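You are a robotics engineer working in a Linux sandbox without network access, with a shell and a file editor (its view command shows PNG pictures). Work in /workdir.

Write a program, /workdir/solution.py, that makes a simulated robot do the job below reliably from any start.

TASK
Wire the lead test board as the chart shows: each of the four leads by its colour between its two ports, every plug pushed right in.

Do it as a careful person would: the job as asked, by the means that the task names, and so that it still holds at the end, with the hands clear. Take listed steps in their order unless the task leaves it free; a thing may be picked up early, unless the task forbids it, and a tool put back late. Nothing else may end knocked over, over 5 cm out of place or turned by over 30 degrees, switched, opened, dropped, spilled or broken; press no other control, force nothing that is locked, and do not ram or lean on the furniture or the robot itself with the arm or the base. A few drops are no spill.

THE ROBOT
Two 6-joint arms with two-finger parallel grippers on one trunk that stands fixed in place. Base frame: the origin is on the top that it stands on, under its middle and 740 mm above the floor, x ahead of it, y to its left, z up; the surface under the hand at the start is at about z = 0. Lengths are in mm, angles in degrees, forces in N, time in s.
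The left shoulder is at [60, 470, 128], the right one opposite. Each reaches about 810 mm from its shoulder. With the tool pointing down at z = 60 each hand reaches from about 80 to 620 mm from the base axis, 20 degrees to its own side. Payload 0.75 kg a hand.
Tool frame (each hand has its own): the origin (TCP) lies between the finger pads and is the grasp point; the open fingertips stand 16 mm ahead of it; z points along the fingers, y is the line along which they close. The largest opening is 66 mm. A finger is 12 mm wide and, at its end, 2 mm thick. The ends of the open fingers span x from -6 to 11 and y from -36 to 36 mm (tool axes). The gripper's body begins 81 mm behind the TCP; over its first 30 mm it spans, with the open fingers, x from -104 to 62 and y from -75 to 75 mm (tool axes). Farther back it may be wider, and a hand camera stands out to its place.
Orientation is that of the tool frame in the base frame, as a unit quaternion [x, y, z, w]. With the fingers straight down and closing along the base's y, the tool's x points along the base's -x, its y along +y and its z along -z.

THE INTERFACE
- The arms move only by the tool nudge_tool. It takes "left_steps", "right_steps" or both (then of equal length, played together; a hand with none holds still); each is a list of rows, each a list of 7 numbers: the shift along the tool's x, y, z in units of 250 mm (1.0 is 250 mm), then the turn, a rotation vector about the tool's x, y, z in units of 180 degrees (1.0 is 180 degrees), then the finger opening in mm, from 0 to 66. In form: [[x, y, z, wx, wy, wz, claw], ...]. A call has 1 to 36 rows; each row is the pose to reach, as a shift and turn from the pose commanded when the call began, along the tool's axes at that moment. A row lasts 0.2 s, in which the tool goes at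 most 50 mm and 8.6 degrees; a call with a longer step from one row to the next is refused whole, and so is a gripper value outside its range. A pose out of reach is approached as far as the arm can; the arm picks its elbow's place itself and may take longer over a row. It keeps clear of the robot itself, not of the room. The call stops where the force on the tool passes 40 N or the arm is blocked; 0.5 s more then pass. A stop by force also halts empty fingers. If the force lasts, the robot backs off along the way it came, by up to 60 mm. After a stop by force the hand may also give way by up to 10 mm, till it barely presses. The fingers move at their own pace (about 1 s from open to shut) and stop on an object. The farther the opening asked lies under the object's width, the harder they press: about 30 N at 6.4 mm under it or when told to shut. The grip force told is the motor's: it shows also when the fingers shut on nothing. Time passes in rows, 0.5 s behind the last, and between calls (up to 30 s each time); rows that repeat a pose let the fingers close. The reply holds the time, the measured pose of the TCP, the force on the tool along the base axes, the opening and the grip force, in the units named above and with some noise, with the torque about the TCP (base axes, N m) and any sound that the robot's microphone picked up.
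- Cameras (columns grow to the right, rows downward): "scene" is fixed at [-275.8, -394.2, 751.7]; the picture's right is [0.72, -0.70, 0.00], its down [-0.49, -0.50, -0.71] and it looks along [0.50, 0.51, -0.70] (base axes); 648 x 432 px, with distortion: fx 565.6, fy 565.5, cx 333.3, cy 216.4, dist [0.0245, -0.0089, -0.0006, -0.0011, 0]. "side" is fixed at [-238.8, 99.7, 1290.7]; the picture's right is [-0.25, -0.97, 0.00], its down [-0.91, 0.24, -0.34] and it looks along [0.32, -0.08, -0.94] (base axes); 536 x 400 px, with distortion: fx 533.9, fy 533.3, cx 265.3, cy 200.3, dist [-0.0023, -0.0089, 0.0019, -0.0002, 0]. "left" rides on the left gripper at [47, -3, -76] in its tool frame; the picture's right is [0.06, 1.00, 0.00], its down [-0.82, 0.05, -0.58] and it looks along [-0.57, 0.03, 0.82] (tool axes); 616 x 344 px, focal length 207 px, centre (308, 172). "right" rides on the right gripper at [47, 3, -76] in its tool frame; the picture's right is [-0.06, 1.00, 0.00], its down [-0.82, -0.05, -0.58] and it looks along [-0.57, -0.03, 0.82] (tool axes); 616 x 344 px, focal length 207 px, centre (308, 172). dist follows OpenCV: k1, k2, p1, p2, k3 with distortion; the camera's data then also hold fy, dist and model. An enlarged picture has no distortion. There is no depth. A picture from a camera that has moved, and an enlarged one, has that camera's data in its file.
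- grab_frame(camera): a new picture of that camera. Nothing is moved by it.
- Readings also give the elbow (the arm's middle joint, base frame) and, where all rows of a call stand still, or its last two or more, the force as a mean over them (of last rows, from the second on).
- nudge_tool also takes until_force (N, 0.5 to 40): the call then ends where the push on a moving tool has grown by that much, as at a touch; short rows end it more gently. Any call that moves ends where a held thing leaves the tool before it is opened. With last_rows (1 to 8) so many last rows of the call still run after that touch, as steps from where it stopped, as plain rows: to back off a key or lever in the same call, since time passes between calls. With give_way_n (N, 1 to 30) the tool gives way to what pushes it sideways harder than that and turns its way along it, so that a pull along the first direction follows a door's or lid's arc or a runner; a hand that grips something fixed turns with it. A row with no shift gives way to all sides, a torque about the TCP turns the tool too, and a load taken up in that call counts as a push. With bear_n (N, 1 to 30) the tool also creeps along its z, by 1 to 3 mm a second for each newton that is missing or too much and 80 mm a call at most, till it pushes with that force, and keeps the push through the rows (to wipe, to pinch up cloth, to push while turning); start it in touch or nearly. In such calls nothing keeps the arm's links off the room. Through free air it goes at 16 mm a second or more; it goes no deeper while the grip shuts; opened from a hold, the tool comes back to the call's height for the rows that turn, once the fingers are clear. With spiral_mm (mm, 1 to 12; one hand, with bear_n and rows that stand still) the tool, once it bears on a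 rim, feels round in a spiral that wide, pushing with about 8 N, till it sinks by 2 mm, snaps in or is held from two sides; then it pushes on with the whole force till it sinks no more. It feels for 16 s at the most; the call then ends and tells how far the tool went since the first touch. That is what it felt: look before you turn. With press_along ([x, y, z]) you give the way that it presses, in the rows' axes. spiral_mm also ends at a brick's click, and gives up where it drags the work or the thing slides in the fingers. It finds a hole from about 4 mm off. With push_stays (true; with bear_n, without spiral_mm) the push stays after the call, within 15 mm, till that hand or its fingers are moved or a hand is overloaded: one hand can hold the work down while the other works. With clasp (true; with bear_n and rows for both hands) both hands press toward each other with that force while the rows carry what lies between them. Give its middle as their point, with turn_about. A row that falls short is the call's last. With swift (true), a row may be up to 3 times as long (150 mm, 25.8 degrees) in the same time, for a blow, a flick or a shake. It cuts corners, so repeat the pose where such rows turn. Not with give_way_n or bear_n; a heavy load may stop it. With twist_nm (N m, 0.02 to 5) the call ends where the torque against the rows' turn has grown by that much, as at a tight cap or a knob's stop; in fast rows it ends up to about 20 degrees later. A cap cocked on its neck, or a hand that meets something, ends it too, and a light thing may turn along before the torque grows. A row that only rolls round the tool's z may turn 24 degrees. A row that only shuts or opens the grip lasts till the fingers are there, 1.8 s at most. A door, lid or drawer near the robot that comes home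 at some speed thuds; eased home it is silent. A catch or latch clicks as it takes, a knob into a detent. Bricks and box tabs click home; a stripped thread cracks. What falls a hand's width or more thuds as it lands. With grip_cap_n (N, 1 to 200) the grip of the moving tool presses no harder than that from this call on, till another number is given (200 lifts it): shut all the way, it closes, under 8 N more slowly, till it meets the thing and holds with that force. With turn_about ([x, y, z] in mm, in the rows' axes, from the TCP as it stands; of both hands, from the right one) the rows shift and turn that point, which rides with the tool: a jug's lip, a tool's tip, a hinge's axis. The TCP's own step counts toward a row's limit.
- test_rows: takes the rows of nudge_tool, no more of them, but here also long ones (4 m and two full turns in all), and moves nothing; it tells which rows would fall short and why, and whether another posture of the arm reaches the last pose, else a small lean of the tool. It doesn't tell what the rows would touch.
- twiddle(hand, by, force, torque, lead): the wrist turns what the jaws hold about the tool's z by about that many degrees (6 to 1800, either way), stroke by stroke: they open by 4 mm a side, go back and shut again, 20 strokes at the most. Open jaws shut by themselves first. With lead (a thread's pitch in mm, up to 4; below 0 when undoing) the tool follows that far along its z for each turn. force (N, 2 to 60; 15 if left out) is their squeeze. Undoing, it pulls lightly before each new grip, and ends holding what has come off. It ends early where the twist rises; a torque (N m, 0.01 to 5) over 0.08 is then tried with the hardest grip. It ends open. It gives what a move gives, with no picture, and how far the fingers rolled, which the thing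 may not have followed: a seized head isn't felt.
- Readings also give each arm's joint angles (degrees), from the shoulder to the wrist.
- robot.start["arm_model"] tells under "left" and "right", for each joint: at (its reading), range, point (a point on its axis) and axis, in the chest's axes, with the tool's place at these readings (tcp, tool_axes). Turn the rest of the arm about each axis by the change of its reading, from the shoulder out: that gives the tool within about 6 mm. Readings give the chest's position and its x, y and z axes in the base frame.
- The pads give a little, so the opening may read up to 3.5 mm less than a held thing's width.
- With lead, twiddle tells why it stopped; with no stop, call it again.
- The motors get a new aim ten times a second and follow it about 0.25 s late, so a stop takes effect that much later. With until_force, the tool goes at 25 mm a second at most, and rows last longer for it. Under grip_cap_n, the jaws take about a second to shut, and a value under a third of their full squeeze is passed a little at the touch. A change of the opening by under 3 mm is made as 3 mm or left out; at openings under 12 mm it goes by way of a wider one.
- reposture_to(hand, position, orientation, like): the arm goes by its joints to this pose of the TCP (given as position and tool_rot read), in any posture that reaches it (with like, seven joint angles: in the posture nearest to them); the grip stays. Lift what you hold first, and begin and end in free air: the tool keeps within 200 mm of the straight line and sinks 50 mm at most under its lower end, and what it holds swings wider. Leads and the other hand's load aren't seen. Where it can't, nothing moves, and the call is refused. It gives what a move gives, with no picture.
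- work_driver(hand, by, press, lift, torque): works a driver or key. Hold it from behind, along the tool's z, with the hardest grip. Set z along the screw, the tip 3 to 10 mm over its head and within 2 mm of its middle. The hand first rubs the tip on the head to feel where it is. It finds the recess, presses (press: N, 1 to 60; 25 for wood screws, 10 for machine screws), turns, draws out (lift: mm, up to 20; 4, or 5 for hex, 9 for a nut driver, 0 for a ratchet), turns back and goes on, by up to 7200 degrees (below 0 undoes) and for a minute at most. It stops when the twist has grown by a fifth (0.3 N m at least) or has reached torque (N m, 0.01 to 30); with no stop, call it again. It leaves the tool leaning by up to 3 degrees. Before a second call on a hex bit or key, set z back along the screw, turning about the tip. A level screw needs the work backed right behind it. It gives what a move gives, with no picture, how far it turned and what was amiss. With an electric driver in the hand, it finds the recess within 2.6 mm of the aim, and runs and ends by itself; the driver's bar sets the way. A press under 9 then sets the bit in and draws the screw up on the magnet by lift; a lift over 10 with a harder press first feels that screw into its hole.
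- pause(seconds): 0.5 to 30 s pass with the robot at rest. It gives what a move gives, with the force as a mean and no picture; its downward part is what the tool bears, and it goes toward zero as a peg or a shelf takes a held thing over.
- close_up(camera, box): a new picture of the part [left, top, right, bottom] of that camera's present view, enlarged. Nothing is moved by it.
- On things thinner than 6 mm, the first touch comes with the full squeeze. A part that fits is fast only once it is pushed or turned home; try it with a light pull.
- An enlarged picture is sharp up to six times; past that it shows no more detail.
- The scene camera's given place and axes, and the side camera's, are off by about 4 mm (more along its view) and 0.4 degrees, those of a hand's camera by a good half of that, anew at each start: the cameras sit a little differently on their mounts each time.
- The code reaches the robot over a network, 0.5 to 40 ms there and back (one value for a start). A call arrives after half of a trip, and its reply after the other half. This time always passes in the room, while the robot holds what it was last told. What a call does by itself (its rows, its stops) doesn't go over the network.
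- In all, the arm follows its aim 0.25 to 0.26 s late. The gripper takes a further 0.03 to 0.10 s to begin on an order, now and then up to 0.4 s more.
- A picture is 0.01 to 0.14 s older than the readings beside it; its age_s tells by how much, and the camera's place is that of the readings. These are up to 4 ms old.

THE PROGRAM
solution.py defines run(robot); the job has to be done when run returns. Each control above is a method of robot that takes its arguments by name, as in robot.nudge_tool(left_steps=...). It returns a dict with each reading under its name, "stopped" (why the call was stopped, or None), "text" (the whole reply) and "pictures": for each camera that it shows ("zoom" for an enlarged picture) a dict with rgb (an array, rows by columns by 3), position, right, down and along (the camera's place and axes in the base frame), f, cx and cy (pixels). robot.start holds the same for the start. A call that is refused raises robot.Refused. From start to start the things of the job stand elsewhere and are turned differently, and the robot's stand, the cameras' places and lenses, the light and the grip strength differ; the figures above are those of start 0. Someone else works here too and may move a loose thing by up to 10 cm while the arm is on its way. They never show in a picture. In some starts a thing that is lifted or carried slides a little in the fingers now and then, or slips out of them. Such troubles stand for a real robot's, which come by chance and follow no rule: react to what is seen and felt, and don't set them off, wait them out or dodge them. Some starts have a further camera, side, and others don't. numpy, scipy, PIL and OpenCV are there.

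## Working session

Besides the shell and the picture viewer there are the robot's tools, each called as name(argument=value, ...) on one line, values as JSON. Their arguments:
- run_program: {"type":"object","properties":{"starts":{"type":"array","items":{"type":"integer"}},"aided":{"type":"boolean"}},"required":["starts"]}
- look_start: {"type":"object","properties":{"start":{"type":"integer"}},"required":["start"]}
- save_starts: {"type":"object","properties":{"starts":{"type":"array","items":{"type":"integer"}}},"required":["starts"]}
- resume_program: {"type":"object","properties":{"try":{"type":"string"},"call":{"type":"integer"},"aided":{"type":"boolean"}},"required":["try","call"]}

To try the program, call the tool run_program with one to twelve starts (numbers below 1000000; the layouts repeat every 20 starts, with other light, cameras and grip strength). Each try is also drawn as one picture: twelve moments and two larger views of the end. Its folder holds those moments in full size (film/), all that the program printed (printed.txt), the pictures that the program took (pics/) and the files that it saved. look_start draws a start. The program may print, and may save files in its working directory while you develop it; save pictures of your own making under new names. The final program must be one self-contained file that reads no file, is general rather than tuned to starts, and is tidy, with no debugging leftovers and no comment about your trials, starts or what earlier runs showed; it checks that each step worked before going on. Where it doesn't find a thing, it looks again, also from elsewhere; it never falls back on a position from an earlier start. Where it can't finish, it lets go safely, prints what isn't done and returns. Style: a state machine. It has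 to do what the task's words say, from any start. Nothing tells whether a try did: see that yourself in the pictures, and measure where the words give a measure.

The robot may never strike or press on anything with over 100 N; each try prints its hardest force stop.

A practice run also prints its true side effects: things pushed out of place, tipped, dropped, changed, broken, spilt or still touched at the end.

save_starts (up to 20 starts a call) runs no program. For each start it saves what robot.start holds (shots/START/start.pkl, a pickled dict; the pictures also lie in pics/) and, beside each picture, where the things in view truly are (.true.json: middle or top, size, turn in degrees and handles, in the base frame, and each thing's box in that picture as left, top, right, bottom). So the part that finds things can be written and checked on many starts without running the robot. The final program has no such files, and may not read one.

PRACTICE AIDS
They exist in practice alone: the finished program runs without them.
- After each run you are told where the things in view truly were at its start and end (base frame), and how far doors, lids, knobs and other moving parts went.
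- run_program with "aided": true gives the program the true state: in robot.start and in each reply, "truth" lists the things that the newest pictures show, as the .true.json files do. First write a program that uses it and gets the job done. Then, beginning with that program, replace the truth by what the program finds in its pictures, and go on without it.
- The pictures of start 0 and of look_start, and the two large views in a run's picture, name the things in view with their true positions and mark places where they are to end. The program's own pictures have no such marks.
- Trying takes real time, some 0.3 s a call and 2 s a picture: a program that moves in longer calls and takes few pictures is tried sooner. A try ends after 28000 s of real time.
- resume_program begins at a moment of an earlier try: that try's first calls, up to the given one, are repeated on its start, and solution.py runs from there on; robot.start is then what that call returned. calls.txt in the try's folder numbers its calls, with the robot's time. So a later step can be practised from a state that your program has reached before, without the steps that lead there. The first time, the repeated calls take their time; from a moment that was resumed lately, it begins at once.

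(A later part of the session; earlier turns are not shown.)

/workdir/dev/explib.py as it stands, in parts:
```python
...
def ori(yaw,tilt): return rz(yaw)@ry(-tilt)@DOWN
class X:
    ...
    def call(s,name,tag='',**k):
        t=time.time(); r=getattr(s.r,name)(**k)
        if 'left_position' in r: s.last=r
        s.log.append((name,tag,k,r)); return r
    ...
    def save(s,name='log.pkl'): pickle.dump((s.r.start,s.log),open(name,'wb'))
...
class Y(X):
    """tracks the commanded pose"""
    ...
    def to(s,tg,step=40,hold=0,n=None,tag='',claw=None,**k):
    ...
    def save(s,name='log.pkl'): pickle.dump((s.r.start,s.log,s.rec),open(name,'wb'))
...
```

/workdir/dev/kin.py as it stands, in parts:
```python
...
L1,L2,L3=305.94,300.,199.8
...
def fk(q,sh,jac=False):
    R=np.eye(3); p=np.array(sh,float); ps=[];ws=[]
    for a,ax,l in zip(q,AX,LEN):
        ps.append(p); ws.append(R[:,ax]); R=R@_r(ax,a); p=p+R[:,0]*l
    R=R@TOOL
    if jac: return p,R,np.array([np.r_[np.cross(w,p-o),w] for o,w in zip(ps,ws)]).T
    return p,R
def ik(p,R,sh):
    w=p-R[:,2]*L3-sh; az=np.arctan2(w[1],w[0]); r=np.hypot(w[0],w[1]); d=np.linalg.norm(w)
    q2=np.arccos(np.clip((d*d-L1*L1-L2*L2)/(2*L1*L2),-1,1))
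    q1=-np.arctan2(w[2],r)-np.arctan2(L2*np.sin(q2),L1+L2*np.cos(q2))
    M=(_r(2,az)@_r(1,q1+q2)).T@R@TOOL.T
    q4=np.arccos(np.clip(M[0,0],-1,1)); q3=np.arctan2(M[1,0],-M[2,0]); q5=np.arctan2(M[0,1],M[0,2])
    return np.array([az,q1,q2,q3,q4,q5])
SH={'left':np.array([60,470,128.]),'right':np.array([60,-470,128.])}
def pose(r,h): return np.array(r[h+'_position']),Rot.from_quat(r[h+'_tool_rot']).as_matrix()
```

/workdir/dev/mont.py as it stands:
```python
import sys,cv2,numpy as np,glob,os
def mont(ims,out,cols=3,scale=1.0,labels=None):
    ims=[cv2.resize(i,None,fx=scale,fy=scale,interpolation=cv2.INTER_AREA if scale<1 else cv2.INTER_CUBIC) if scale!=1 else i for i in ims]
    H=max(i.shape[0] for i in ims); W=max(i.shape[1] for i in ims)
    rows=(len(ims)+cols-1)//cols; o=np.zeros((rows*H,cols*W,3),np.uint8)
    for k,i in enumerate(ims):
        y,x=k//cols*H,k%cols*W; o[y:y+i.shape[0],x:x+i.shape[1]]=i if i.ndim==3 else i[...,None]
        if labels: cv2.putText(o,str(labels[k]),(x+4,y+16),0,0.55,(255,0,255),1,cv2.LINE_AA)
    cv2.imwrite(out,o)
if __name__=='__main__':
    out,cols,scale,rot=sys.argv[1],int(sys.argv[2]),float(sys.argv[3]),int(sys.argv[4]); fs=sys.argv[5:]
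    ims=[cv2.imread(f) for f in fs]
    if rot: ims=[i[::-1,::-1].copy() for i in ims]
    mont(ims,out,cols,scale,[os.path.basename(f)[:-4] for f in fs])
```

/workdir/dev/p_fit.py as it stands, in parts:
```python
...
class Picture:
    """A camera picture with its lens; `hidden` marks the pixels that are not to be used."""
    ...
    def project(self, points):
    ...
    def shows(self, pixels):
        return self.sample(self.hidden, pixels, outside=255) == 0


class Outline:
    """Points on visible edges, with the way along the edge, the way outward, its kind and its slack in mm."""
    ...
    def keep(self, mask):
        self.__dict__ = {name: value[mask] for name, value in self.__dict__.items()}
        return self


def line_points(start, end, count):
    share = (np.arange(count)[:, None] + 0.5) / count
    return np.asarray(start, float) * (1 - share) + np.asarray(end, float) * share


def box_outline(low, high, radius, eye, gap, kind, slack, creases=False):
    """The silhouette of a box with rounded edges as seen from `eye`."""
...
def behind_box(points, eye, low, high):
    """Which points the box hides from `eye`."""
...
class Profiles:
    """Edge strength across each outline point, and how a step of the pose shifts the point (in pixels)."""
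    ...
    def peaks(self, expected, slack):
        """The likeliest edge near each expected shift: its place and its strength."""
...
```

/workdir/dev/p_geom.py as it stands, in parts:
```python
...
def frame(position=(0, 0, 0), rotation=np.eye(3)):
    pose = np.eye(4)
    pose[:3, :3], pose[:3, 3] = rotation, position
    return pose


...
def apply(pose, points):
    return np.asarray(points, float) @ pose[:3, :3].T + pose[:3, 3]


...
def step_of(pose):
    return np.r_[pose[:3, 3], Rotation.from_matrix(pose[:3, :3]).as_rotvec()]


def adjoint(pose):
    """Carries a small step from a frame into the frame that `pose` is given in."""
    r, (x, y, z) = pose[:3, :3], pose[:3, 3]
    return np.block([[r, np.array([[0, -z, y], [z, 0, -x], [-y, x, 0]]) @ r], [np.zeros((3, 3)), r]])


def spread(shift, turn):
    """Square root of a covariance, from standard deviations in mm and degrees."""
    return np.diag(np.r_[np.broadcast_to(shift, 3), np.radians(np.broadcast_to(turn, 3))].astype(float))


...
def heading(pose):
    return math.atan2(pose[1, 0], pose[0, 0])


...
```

View /workdir/v/a.png

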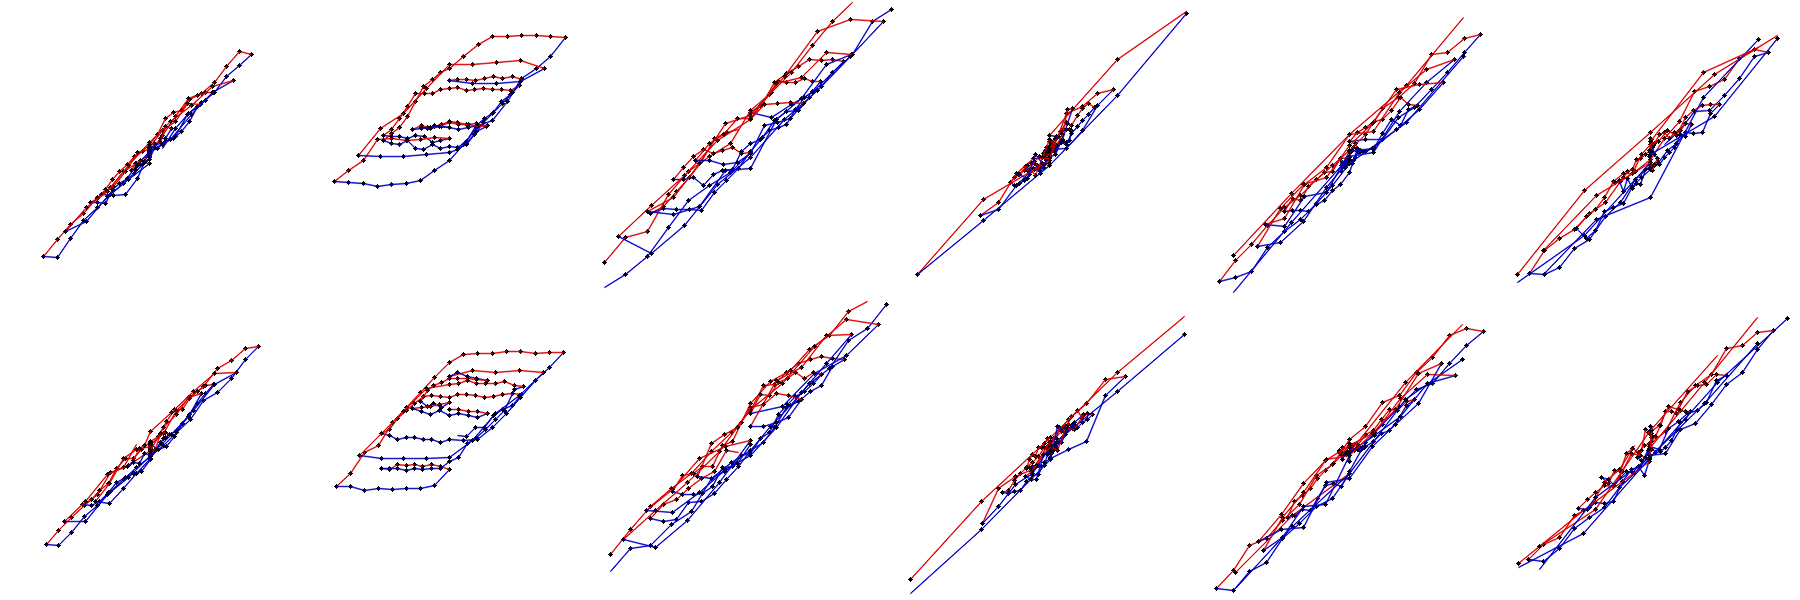

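```bash
cd /workdir/dev; cat > lag5.py <<'EOF'
from kin import *; import pickle,cv2
np.set_printoptions(precision=2, suppress=True, linewidth=190)
X=np.array([[-0.02,0.16,0,0],[0.17,0.3,-1.57,0.83],[0.4,0.71,-1.36,-0.56],[0.02,0.13,-1.08,0.26],[0.08,0.19,-0.92,0.02],[0,.17,0,0]])
RR=[];MM=[];DD=[]
for ri,run in enumerate(('005_start5','005_start10','005_start13')):
  st,log,rec=pickle.load(open(f'../runs/{run}/log.pkl','rb'))
  for h in('left','right'):
    rc=[r for r in rec]; Q=np.array([ik(*pose(r,h),SH[h]) for t,c,r in rc]); C=np.array([ik(*c[h],SH[h]) for t,c,r in rc])
    dq=np.degrees(np.diff(Q,axis=0)); lag=np.degrees(C-Q)[1:]; Q=Q[1:]; Js=np.array([fk(q,SH[h],1)[2] for q in Q])
    g=-Js[:,2,:]/500; g[:,1]=g[:,1]*.5+.5*(L1*np.cos(Q[:,1])+L2*np.cos(Q[:,1]+Q[:,2]))/500; g[:,2]=g[:,2]*.5+.5*(L2*np.cos(Q[:,1]+Q[:,2]))/500
    s=np.sign(dq); R=lag-(X[:,0]+X[:,1]*s+X[:,2]*g+X[:,3]*s*g); m=abs(dq)>.2
    act=np.array([t in('rand','small') for t,c,r in rc[1:]])&(abs(np.diff(C,axis=0)).max(1)>0)
    RR.append(np.where(m,R,np.nan)[act]); DD.append(dq[act])
    if ri==0 and h=='left':
        for k in np.nonzero(act)[0][:15]: print(rc[k+1][0],dq[k],R[k],Js[k]@np.radians(R[k])*[1,1,1,57,57,57])
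R=np.vstack(RR); D=np.vstack(DD)
print('autocorr',[round(np.nanmean(R[1:,j]*R[:-1,j])/np.nanmean(R[:,j]**2),2) for j in range(6)])
print(np.array([[np.nanmean(R[:,i]*R[:,j])/np.sqrt(np.nanmean(R[:,j]**2)*np.nanmean(R[:,i]**2)) for j in range(6)] for i in range(6)]))
for lo,hi in((.2,.5),(.5,1),(1,2),(2,5),(5,100)):
    m=(abs(D)>lo)&(abs(D)<hi); print(lo,np.array([np.nanmean((R*np.sign(D))[m[:,j],j]) for j in range(6)]),np.array([np.nanstd((R*np.sign(D))[m[:,j],j]) for j in range(6)]))
EOF
python3 lag5.py
```

```text
rand [-13.71  20.8  -22.62  18.34  -3.41 -15.26] [ 0.2   0.4  -0.76  0.1   0.82  0.21] [ 2.32  0.39  0.38  0.5  -0.08  0.22]
small [ 0.04  0.07 -0.37  0.32  0.05 -0.21] [ 0.05 -0.44  0.23 -0.14 -0.42  0.15] [ 0.03 -0.72  2.73 -0.58  0.06 -0.19]
small [-1.49  3.01 -5.86  0.36  4.69 -0.23] [ 0.15 -0.13  0.15 -0.08 -0.09  0.24] [ 1.07  0.57  0.35 -0.    0.08 -0.09]
rand [ 33.17 -39.89  61.63 -28.75 -36.97 109.55] [ 0.2   0.05  0.08 -0.08  0.31  0.25] [-0.25  1.74 -1.05  0.29  0.29 -0.03]
small [ 3.05 -0.26 -0.76 -3.78  1.49  5.45] [-0.18 -0.17  0.45  0.25 -0.25 -0.29] [-1.64  1.02 -1.3   0.17 -0.05  0.02]
small [-2.61 -0.22  0.03  6.16  0.66 -6.  ] [-0.06  0.04 -0.09  0.29  0.13 -0.47] [ 0.23  0.18  0.07  0.17 -0.01  0.24]
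rand [ -21.53   38.64  -62.88   22.55   36.82 -105.36] [ 0.04 -0.04  0.38 -0.11 -0.06  0.05] [-0.46  1.2  -1.77  0.24  0.2  -0.01]
small [-0.7   0.49 -1.47  0.22 -0.32  0.06] [-0.01 -0.29  0.44  0.13 -0.12 -0.29] [-0.09  1.2   0.54 -0.   -0.12  0.23]
small [-0.   -1.94  7.11  1.18 -2.24 -1.44] [ 0.05  0.22 -0.47  0.01  0.33  0.15] [ 0.69 -0.43  0.47  0.11  0.01 -0.  ]
rand [ 12.23 -33.36  59.55   3.93 -35.37  20.55] [-0.01 -0.16  0.01  0.08 -0.06 -0.05] [ 0.26 -0.27  1.02 -0.17 -0.15 -0.02]
small [-0.59 -0.57 -0.11  1.98  2.55 -3.15] [-0.15  0.07 -0.12  0.12  0.2  -0.09] [-0.26 -0.41  0.17  0.17 -0.05 -0.07]
small [-0.14 -0.01  2.08  1.86 -5.86 -0.17] [ 0.21  1.19 -0.    0.2  -0.26 -0.07] [ 0.87  1.32 -7.11  0.84  0.42  0.06]
rand [ 22.06 -11.81   6.08 -42.82   6.11 116.22] [-0.08  0.18 -0.89  0.32 -0.08 -0.22] [ 4.5  -2.81  3.5  -0.24 -0.72 -0.02]
small [-2.23 -1.5  -0.84  2.08  2.25 -3.71] [-0.16  0.17 -0.19  0.22  0.05 -0.46] [ 0.3  -0.64 -0.07  0.15  0.04  0.16]
small [ 1.1   0.61 -0.06 -0.61 -3.14  0.99] [-0.22  0.16  0.27  0.05 -0.22 -0.22] [-1.45 -0.03 -2.25  0.17  0.2   0.02]
autocorr [np.float64(0.06), np.float64(0.11), np.float64(0.09), np.float64(0.16), np.float64(-0.01), np.float64(0.05)]
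[[ 1.    0.07 -0.06 -0.63  0.08  0.72]
 [ 0.07  1.   -0.74  0.01  0.36  0.04]
 [-0.06 -0.74  1.   -0.03 -0.65 -0.  ]
 [-0.63  0.01 -0.03  1.    0.04 -0.78]
 [ 0.08  0.36 -0.65  0.04  1.   -0.02]
 [ 0.72  0.04 -0.   -0.78 -0.02  1.  ]]
0.2 [-0.03 -0.17 -0.16 -0.01 -0.07 -0.14] [0.12 0.41 0.27 0.16 0.24 0.26]
0.5 [-0.01 -0.02 -0.05  0.04 -0.03  0.  ] [0.11 0.16 0.25 0.18 0.23 0.24]
1 [ 0.01  0.02  0.05  0.03 -0.04  0.05] [0.14 0.13 0.19 0.21 0.22 0.25]
2 [-0.02  0.01  0.02  0.01  0.03  0.04] [0.16 0.15 0.22 0.21 0.27 0.28]
5 [ 0.01  0.03  0.03 -0.04  0.02 -0.01] [0.15 0.23 0.32 0.17 0.26 0.27]
```

```bash
cd /workdir/dev; cat > e5.py <<'EOF'
def run(robot):
    x=Y(robot); h='left'
    P=np.array([280,150,160.]); R=ori(0,20)
    r=x.call('reposture_to',hand=h,position=P.tolist(),orientation=Rot.from_matrix(R).as_quat().tolist(),like=x.last[h+'_joint angles']); x.cmd[h]=(P,R)
    e=np.array([.824,.567,0])
    for k in range(40): x.to({h:(P+e*.15*(k+1),R)},n=1,tag='a')
    P=P+e*6
    for k in range(20): x.to({h:(P+e*.15*(k+1),R)},n=8,tag='b')
    P=P+e*3
    for k in range(20): x.to({h:(P+e*.15*(k+1)+[0,0,4*(k%2)],R)},n=1,hold=1,tag='c')
    P=P+e*3
    for k in range(20): x.to({h:(P+e*.15*(k+1)+[0,0,20*(k%2)],R)},n=1,hold=2,tag='d')
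    P=P+e*3
    for k in range(20): x.to({h:(P,R)},n=3,tag='e')
    for k in range(20): x.to({h:(P+e*.6*(k+1),R)},n=1,tag='f')
    x.save()
EOF
cat explib.py kin.py e5.py > ../solution.py
```

```text
(no output)
```

run_program(starts=[16])

```text
start 16: the program ran to its end; ended at 150 s after 141 calls; force stops 0; side effects: none; picture: runs/006_start16/film.png
truly, at the start (base frame, mm): red lead middle [208.0, -227.0, 10.0]; red wide plug middle [181.0, -85.0, 13.0], turned 2.0 degrees; red narrow plug middle [225.0, -82.0, 13.0], turned 2.0 degrees; yellow lead middle [191.0, 201.0, 10.0]; yellow wide plug middle [175.0, 56.0, 13.0], turned -178.0 degrees; yellow barrel plug middle [219.0, 58.0, 14.0], turned -178.0 degrees; blue lead middle [288.0, 204.0, 10.0]; blue wide plug middle [271.0, 60.0, 13.0], turned -178.0 degrees; blue narrow plug middle [315.0, 61.0, 13.0], turned -178.0 degrees; green lead middle [304.0, -223.0, 10.0]; green jack plug middle [276.0, -78.0, 14.0], turned 2.0 degrees; green jack plug middle [320.0, -76.0, 14.0], turned 2.0 degrees; lead test board middle [308.0, -9.0, 69.0], turned -88.0 degrees; wiring chart middle [594.0, 44.0, 133.0], turned -89.0 degrees
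truly, at the end (base frame, mm): red lead middle [208.0, -227.0, 10.0]; red wide plug middle [181.0, -85.0, 13.0], turned 2.0 degrees; red narrow plug middle [225.0, -82.0, 13.0], turned 2.0 degrees; yellow lead middle [191.0, 201.0, 10.0]; yellow wide plug middle [175.0, 56.0, 13.0], turned -178.0 degrees; yellow barrel plug middle [219.0, 58.0, 14.0], turned -178.0 degrees; blue lead middle [288.0, 204.0, 10.0]; blue wide plug middle [271.0, 60.0, 13.0], turned -178.0 degrees; blue narrow plug middle [315.0, 61.0, 13.0], turned -178.0 degrees; green lead middle [304.0, -223.0, 10.0]; green jack plug middle [276.0, -78.0, 14.0], turned 2.0 degrees; green jack plug middle [320.0, -76.0, 14.0], turned 2.0 degrees; lead test board middle [308.0, -9.0, 69.0], turned -88.0 degrees; wiring chart middle [594.0, 44.0, 133.0], turned -89.0 degrees; blue polishing cloth middle [358.0, 524.0, 18.0], its own corners [[299.0, 597.0, 9.0], [337.0, 515.0, 1.0], [346.0, 469.0, 4.0], [412.0, 604.0, 1.0]], 26% lying open
```

```bash
cd /workdir/dev; cat > lag6.py <<'EOF'
from kin import *; import pickle,cv2
np.set_printoptions(precision=1, suppress=True, linewidth=250)
st,log,rec=pickle.load(open(f'../runs/006_start16/log.pkl','rb'))
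e=np.array([.824,.567,0])
for g in 'abcdef':
    d=np.array([(pose(r,'left')[0]-c['left'][0]) for t,c,r in rec if t==g]); print(g,d@e)
    if g in'af': print(' z',d[:,2])
EOF
python3 lag6.py
```

```text
a [ 0.4  0.1  0.  -0.1 -0.4 -0.5 -0.7 -0.9 -1.  -1.1 -1.2 -1.5 -1.6 -1.8 -1.9 -2.  -2.1 -2.2 -2.3 -2.3 -2.4 -2.4 -2.6 -2.7 -2.6 -2.6 -2.5 -2.5 -2.6 -2.7 -2.8 -2.9 -3.  -2.8 -2.7 -2.7 -2.3 -2.  -2.1 -2.1]
 z [-12.8 -12.8 -12.8 -13.  -13.  -13.  -13.  -12.9 -12.9 -12.9 -12.8 -12.8 -13.  -13.1 -13.1 -13.1 -13.  -12.9 -12.9 -12.8 -12.7 -12.6 -12.5 -12.4 -12.3 -12.2 -12.1 -12.  -11.8 -11.8 -11.7 -11.6 -11.5 -11.4 -11.7 -11.6 -11.1 -11.  -11.  -11. ]
b [-2.  -2.1 -1.5 -1.6 -1.7 -1.9 -1.8 -1.6 -1.7 -1.1 -1.2 -1.3 -1.6 -1.7 -1.8 -1.8 -1.9 -2.  -2.  -2. ]
c [-2.1 -1.7 -1.9 -1.9 -2.1 -2.1 -2.2 -2.2 -2.4 -1.9 -1.9 -1.8 -2.1 -1.5 -2.1 -1.7 -2.  -2.  -2.1 -2.3]
d [-2.5 -1.9 -2.2 -1.3 -2.7 -1.6 -2.2 -0.6 -0.9 -0.  -1.2 -0.4 -1.7 -0.8 -2.1 -1.2 -1.8 -0.7 -1.7 -1. ]
e [-1.8 -1.7 -1.6 -1.5 -1.4 -1.3 -1.3 -1.2 -1.1 -1.  -1.  -0.9 -0.9 -0.9 -0.9 -0.9 -0.9 -0.9 -0.9 -0.9]
f [-1.5 -1.9 -1.4 -2.  -1.6 -2.2 -1.3 -1.8 -2.4 -1.8 -1.4 -1.9 -2.4 -2.4 -1.6 -1.9 -1.2 -1.3 -1.  -0.8]
 z [-4.  -3.7 -4.  -4.  -4.  -4.  -3.8 -3.7 -3.7 -4.  -3.9 -3.9 -3.9 -4.  -3.9 -3.9 -4.2 -4.2 -4.2 -4.4]
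```

```bash
cd /workdir/dev; cat > p_head.py <<'EOF'
"""Wires the lead test board as its chart shows."""
import math
from collections import namedtuple

import cv2
import numpy as np
from scipy.spatial.transform import Rotation

PIXEL_SHIFT = -0.5      # pixel centres lie at half numbers in the cameras' data


EOF
cat > p_board.py <<'EOF'
# ---------------------------------------------------------------- the test board
# Board frame: origin under the board's middle, x toward the devices, y to the left, z up.

BOARD_HALF, BOARD_TOP = (155.0, 370.0), 8.0
FACE_X, PORT_Z, PORT_PITCH = 70.0, 40.0, 54.0

Device = namedtuple("Device", "name y width top depth ports")
Port = namedtuple("Port", "name shape y")
DEVICES = (Device("METER", 245, 99, 93, 69, (("IN", "narrow"), ("OUT", "wide"))),
           Device("POWER PACK", 90, 138.6, 102.7, 74, (("OUT A", "wide"), ("OUT B", "wide"))),
           Device("PHONE DOCK", -80, 120, 77.6, 74, (("POWER", "barrel"), ("AUDIO", "jack"))),
           Device("SPEAKER", -245, 129, 138.2, 74, (("POWER", "narrow"), ("AUX", "jack"))))
PORTS = [Port(f"{device.name} {name}", shape, device.y + side * PORT_PITCH / 2)
         for device in DEVICES for side, (name, shape) in zip((1, -1), device.ports)]
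OPENINGS = {"wide": (13.1, 5.4), "narrow": (9.6, 3.6), "barrel": (6.2,), "jack": (4.3,)}
HOUSINGS = [(np.array([FACE_X, d.y - d.width / 2, BOARD_TOP]), np.array([FACE_X + d.depth, d.y + d.width / 2, d.top]))
            for d in DEVICES]
DOCK_REST = ((115, -120, 70), (140, -40, 118))


def panel_outline(y, z, size, corner, gap, kind, slack):
    """A rectangle (width, height) or a circle (diameter,) on the devices' front plane."""
    if len(size) == 1:
        count = max(4, round(math.pi * size[0] / gap))
        angle = (np.arange(count) + 0.5) * 2 * np.pi / count
        out = np.c_[0 * angle, np.cos(angle), np.sin(angle)]
        return [(np.array([FACE_X, y, z]) + out * size[0] / 2, np.cross([1, 0, 0], out), out, kind, slack)]
    parts = []
    for along, out, length, distance in (([0, 1, 0], [0, 0, 1], *size), ([0, 0, 1], [0, 1, 0], *size[::-1])):
        half = np.multiply(along, length / 2 - corner)
        for way in (np.array(out), -np.array(out)):
            middle = np.array([FACE_X, y, z]) + way * distance / 2
            count = max(1, round((length - 2 * corner) / gap))
            parts.append((line_points(middle - half, middle + half, count), along, way, kind, slack))
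    return parts


def board_outline(eye, picture):
    """The board's rim, the housings, and what is printed on their fronts."""
    parts = []
    for index, (device, (low, high)) in enumerate(zip(DEVICES, HOUSINGS)):
        pixel = np.linalg.norm(eye - [FACE_X, device.y, PORT_Z]) / picture.focal[0]
        parts += box_outline(low, high, 3.7, eye, max(3.0, 7 * pixel), STEP, 0.5)
        if eye[0] > FACE_X - 10:
            continue
        gap = max(0.9, 3.5 * pixel)
        for port in PORTS[2 * index:2 * index + 2]:
            if device.name != "PHONE DOCK":
                parts += panel_outline(port.y, PORT_Z, (22.7, 14.8), 3, 1.3 * gap, BRIGHT, 0.12)
            elif pixel < 0.45:
                parts += panel_outline(port.y, PORT_Z, (22.3, 14.0), 3, 1.3 * gap, LINE, 0.08)
            parts += panel_outline(port.y, PORT_Z, OPENINGS[port.shape], 0.7, gap, DARK, 0.08)
        if device.name == "METER":
            parts += panel_outline(device.y, 77.1, (72.5, 20.4), 3, 2.5 * gap, BRIGHT, 0.15)
        if device.name == "POWER PACK":
            for lamp in range(4):
                parts += panel_outline(device.y + 16 * (lamp - 1.5), 83.5, (5.3,), 0, 2 * gap, BRIGHT, 0.15)
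    x, y = BOARD_HALF
    for way in (1, -1):
        parts.append((line_points((way * x, -y, BOARD_TOP), (way * x, y, BOARD_TOP), 70), [0, 1, 0], [way, 0, 0], STEP, 0.6))
        parts.append((line_points((-x, way * y, BOARD_TOP), (x, way * y, BOARD_TOP), 30), [1, 0, 0], [0, way, 0], STEP, 0.6))
    outline = Outline(parts)
    hidden = behind_box(outline.point, eye, *DOCK_REST)
    for low, high in HOUSINGS:
        hidden |= behind_box(outline.point, eye, low + 1.7, high - 1.7)
    return outline.keep(~hidden)


def find_board(picture):
    """Searches the table in front of the robot; gives the board's pose in the base frame and the fit."""
    fits = []
    for x in range(230, 430, 60):
        for y in range(-180, 181, 60):
            pose = inv(picture.pose) @ frame((x, y, 0))
            fits.append(Fit([picture], board_outline, pose, adjoint(pose) @ spread((24, 24, 4), (0.3, 0.3, 3))))
    fits.sort(key=lambda fit: -fit.matched)
    fits = [Fit([picture], board_outline, fit.pose, adjoint(fit.pose) @ spread(6, (0.4, 0.4, 1.5))) for fit in fits[:4]]
    best = max(fits, key=lambda fit: fit.matched)
    pose = picture.pose @ best.pose
    return frame((*pose[:2, 3], 0), rot(2, heading(pose))), best


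EOF
cat > dl.py <<'EOF'
import os,pickle,time,json
for f in('p_head','p_geom','p_fit','p_board','p_plug','p_arm','p_see','p_chart','p_task'):
    if os.path.exists(f'/workdir/dev/{f}.py'): exec(compile(open(f'/workdir/dev/{f}.py').read(),f,'exec'))
from mont import mont
np.set_printoptions(precision=2, suppress=True, linewidth=190)
def draw(fit,k=0,scale=1,pose=None):
    pic=fit.pictures[k]; im=cv2.resize(pic.rgb[...,::-1],None,fx=scale,fy=scale,interpolation=cv2.INTER_CUBIC)
    im[cv2.resize(cv2.morphologyEx(pic.hidden,cv2.MORPH_GRADIENT,np.ones((2,2))),im.shape[1::-1])>0]=(255,0,255)
    n=0
    for s in fit.sets:
        px=(pic.project(apply(fit.pose,s.outline.point))+.5)*scale-.5
        for q,g in zip(px,fit.good[n:n+s.count]): cv2.circle(im,(int(np.clip(q[0],-99,9999)*16),int(np.clip(q[1],-99,9999)*16)),18,(255,255,0) if g else (255,0,255),-1,cv2.LINE_AA,4)
        n+=s.count
    return im
def board_truth(things):
    b=[t for t in things if t['name']=='lead test board'][0]; return frame(b['centre'][:2]+[0],rot(2,np.radians(b['yaw']+90)))
EOF
cat > t_board.py <<'EOF'
from dl import *
for i in range(20):
    st=pickle.load(open(f'../shots/{i}/start.pkl','rb')); B=board_truth(json.load(open(f'../shots/{i}/pics/000_scene.true.json'))['things']); s=f'{i}'
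    for c in('scene','side'):
        t=time.time(); P,f=find_board(Picture(st['pictures'][c])); d=step_of(inv(B)@P); s+=f' | {c} n{f.matched} s{f.support:.2f} {d[:2]} {np.degrees(d[5]):.1f} {time.time()-t:.1f}s'
    print(s)
EOF
python3 t_board.py
```

```text
0 | scene n342 s0.90 [-1.7  -3.65] -0.7 2.6s | side n275 s0.81 [ 1.33 -1.31] -0.3 2.4s
1 | scene n330 s0.88 [-1.49  0.06] -0.6 2.7s | side n247 s0.75 [ 0.48 -2.31] -0.4 2.4s
2 | scene n355 s0.90 [-1.38 -0.5 ] 0.2 2.8s | side n225 s0.65 [ 2.66 -3.45] 0.2 2.5s
3 | scene n339 s0.92 [ 0.62 -8.9 ] 0.2 2.6s | side n235 s0.69 [-0.01  0.74] 0.0 2.4s
4 | scene n273 s0.88 [-3.55  0.17] -0.3 2.3s | side n218 s0.68 [-3.01 -2.15] -0.4 2.3s
5 | scene n336 s0.88 [-0.41 14.27] 0.2 2.5s | side n315 s0.91 [-0.42  3.82] 0.2 2.4s
6 | scene n303 s0.86 [0.26 6.5 ] -0.5 2.5s | side n186 s0.71 [-16.61  17.15] -0.1 1.9s
7 | scene n332 s0.89 [-6.09 -5.59] -0.2 2.6s | side n214 s0.63 [ 1.2  -0.63] -0.3 2.3s
8 | scene n306 s0.85 [-5.21 -3.4 ] -0.6 2.4s | side n218 s0.66 [ 0.45 -1.48] -0.4 2.2s
9 | scene n359 s0.92 [ 0.15 -1.65] 0.5 2.8s | side n212 s0.71 [ 0.2  -2.69] 0.4 2.2s
10 | scene n347 s0.90 [ 1.83 -3.89] -0.4 2.7s | side n226 s0.67 [-0.94  4.66] -0.5 2.3s
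11 | scene n330 s0.84 [-6.99  1.59] -0.1 2.6s | side n210 s0.61 [-2.27 -1.84] -0.8 2.4s
12 | scene n366 s0.92 [ 1.6 12.2] 0.2 2.5s | side n242 s0.73 [ 2.97 -1.41] -0.1 2.4s
13 | scene n332 s0.86 [ -2.18 -14.24] -0.1 2.8s | side n205 s0.60 [ 0.69 -0.66] 0.1 2.6s
14 | scene n367 s0.95 [-0.64  4.69] 0.3 2.8s | side n240 s0.72 [-0.36 -3.12] 0.2 2.6s
15 | scene n353 s0.93 [1.54 5.78] 0.0 2.7s | side n213 s0.70 [ 1.41 -6.19] 0.1 2.3s
16 | scene n291 s0.78 [ 7.46 -1.1 ] 0.6 2.8s | side n246 s0.76 [2.35 3.15] 0.2 2.6s
17 | scene n341 s0.85 [ 9.94 -2.41] 0.2 2.9s | side n307 s0.92 [-2.27  0.59] -0.2 2.3s
18 | scene n276 s0.89 [ 0.19 -3.63] 0.1 2.2s | side n299 s0.81 [ 0.28 -1.67] 0.1 2.6s
19 | scene n329 s0.89 [ 1.39 -6.43] 0.1 2.6s | side n209 s0.62 [ 3.84 -2.36] 0.2 2.3s
```

```bash
cd /workdir/dev; cat > fing1.py <<'EOF'
from dl import *
from scipy.optimize import least_squares
MOUNT={h:frame((47,y,-76),Rotation.from_euler('xyz',[-35.1,0,a],degrees=True).as_matrix()) for h,y,a in(('left',-3,86.55),('right',3,93.42))}
def pts(p,w):
    ax,bx,cx,cy,th,dx,dy,az=p; o=[]
    for s in(1,-1):
        A=np.array([ax,s*w/2,16+az]);B=np.array([bx,s*w/2,16]);C=np.array([cx,s*(w/2+cy),-20]);A2=np.array([ax,s*(w/2+th),16+az]);D=np.array([dx,s*(w/2+dy),-5])
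        o+=[(line_points(.85*A+.15*B,.15*A+.85*B,8),B-A,[0,-s,0],DARK,.05),(line_points(.95*B+.05*C,C,16),C-B,[0,-s,0],DARK,.05),(line_points(.9*A2+.1*D,D,16),D-A2,[.8,0,.6],DARK,.05)]
    o=Outline(o); o.index=np.arange(len(o.point)); return o
D=[]
for ri,run in enumerate(('005_start5','005_start10','005_start13')):
    st,log,rec=pickle.load(open(f'../runs/{run}/log.pkl','rb'))
    for n,t,k,r in log:
        if 'left_position' in r: last=r
        if n=='close_up': h=k['camera']; D.append((ri*2+(h=='right'),h,last[h+'_gripper_width'],Picture(r['pictures']['zoom'])))
p=np.array([8.5,-2,-8,0,2,13,12,0.]); m=np.zeros((6,3))
for a,h,w,pic in D:
    if w>60: f=Fit([pic],lambda e,c:pts(p,w),inv(MOUNT[h]),adjoint(inv(MOUNT[h]))@spread(3,0)[:,:3]); m[a]=(MOUNT[h]@f.pose)[:3,3]
for slack in(10,8,5,3,2,1,1):
    H=np.diag([.01]*8+[.2]*18); g=np.r_[np.zeros(8),-.2*m.ravel()]; rs=[]
    for a,h,w,pic in D:
        T=inv(MOUNT[h])@frame(m[a]); s=Profiles(pic,T,pts(p,w),np.diag([0,0,0,1,1,0])*slack/620,3,None); pl,stg=s.peaks(np.zeros(s.count),slack); tr=stg**2/(stg**2+.05**2)/(1+.5*(pl/(s.sigma+.6*slack))**2)**2
        G=s.jacobian[:,:3]@T[:3,:3]; J=np.zeros((s.count,26)); J[:,8+3*a:11+3*a]=G
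        for k in range(8): J[:,k]=(G*((pts(p+np.eye(8)[k]*1e-3,w).point-pts(p,w).point)/1e-3)[s.outline.index]).sum(1)
        H+=(J.T*tr)@J; g+=J.T@(tr*pl); rs.append(pl[tr>.2])
    d=np.linalg.solve(H,g); p+=d[:8]; m+=d[8:].reshape(6,3); print(p,len(np.concatenate(rs)),np.concatenate(rs).std())
print(m)
M=[]
for i in range(20):
    st=pickle.load(open(f'../shots/{i}/start.pkl','rb'))
    for h in MOUNT:
        f=Fit([Picture(st['pictures'][h])],lambda e,c:pts(p,66),inv(MOUNT[h]),adjoint(inv(MOUNT[h]))@spread(3,0)[:,:3])
        if f.support>.7: M.append((MOUNT[h]@f.pose)[:3,3])
print(len(M),np.mean(M,0),np.std(M,0))
EOF
python3 fing1.py
```

```text
[  8.1   -1.7  -12.95   2.74   2.09  12.32  11.17  -0.1 ] 1678 3.013377113816967
[  8.17  -1.84 -14.24   3.41   1.77  12.28  11.3    0.05] 1811 1.1757403388613235
[  8.23  -1.84 -14.39   3.47   1.61  12.31  11.2    0.08] 1799 0.5837200551728292
[  8.23  -1.83 -14.39   3.47   1.62  12.34  11.1    0.07] 1787 0.4955156050206223
[  8.22  -1.83 -14.38   3.46   1.64  12.36  11.06   0.07] 1783 0.47036262001331547
[  8.19  -1.83 -14.37   3.46   1.69  12.37  11.04   0.1 ] 1777 0.45839497771289955
[  8.19  -1.83 -14.36   3.45   1.71  12.37  11.03   0.11] 1777 0.45915205287564337
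[[ 0.97  0.88  1.74]
 [-2.86  0.23  4.  ]
 [ 0.14  0.77  0.24]
 [ 1.46 -0.13  1.32]
 [-1.49 -1.09  5.38]
 [ 1.78  2.54 -3.42]]
40 [ 0.28 -0.19 -0.81] [1.75 1.42 2.13]
```

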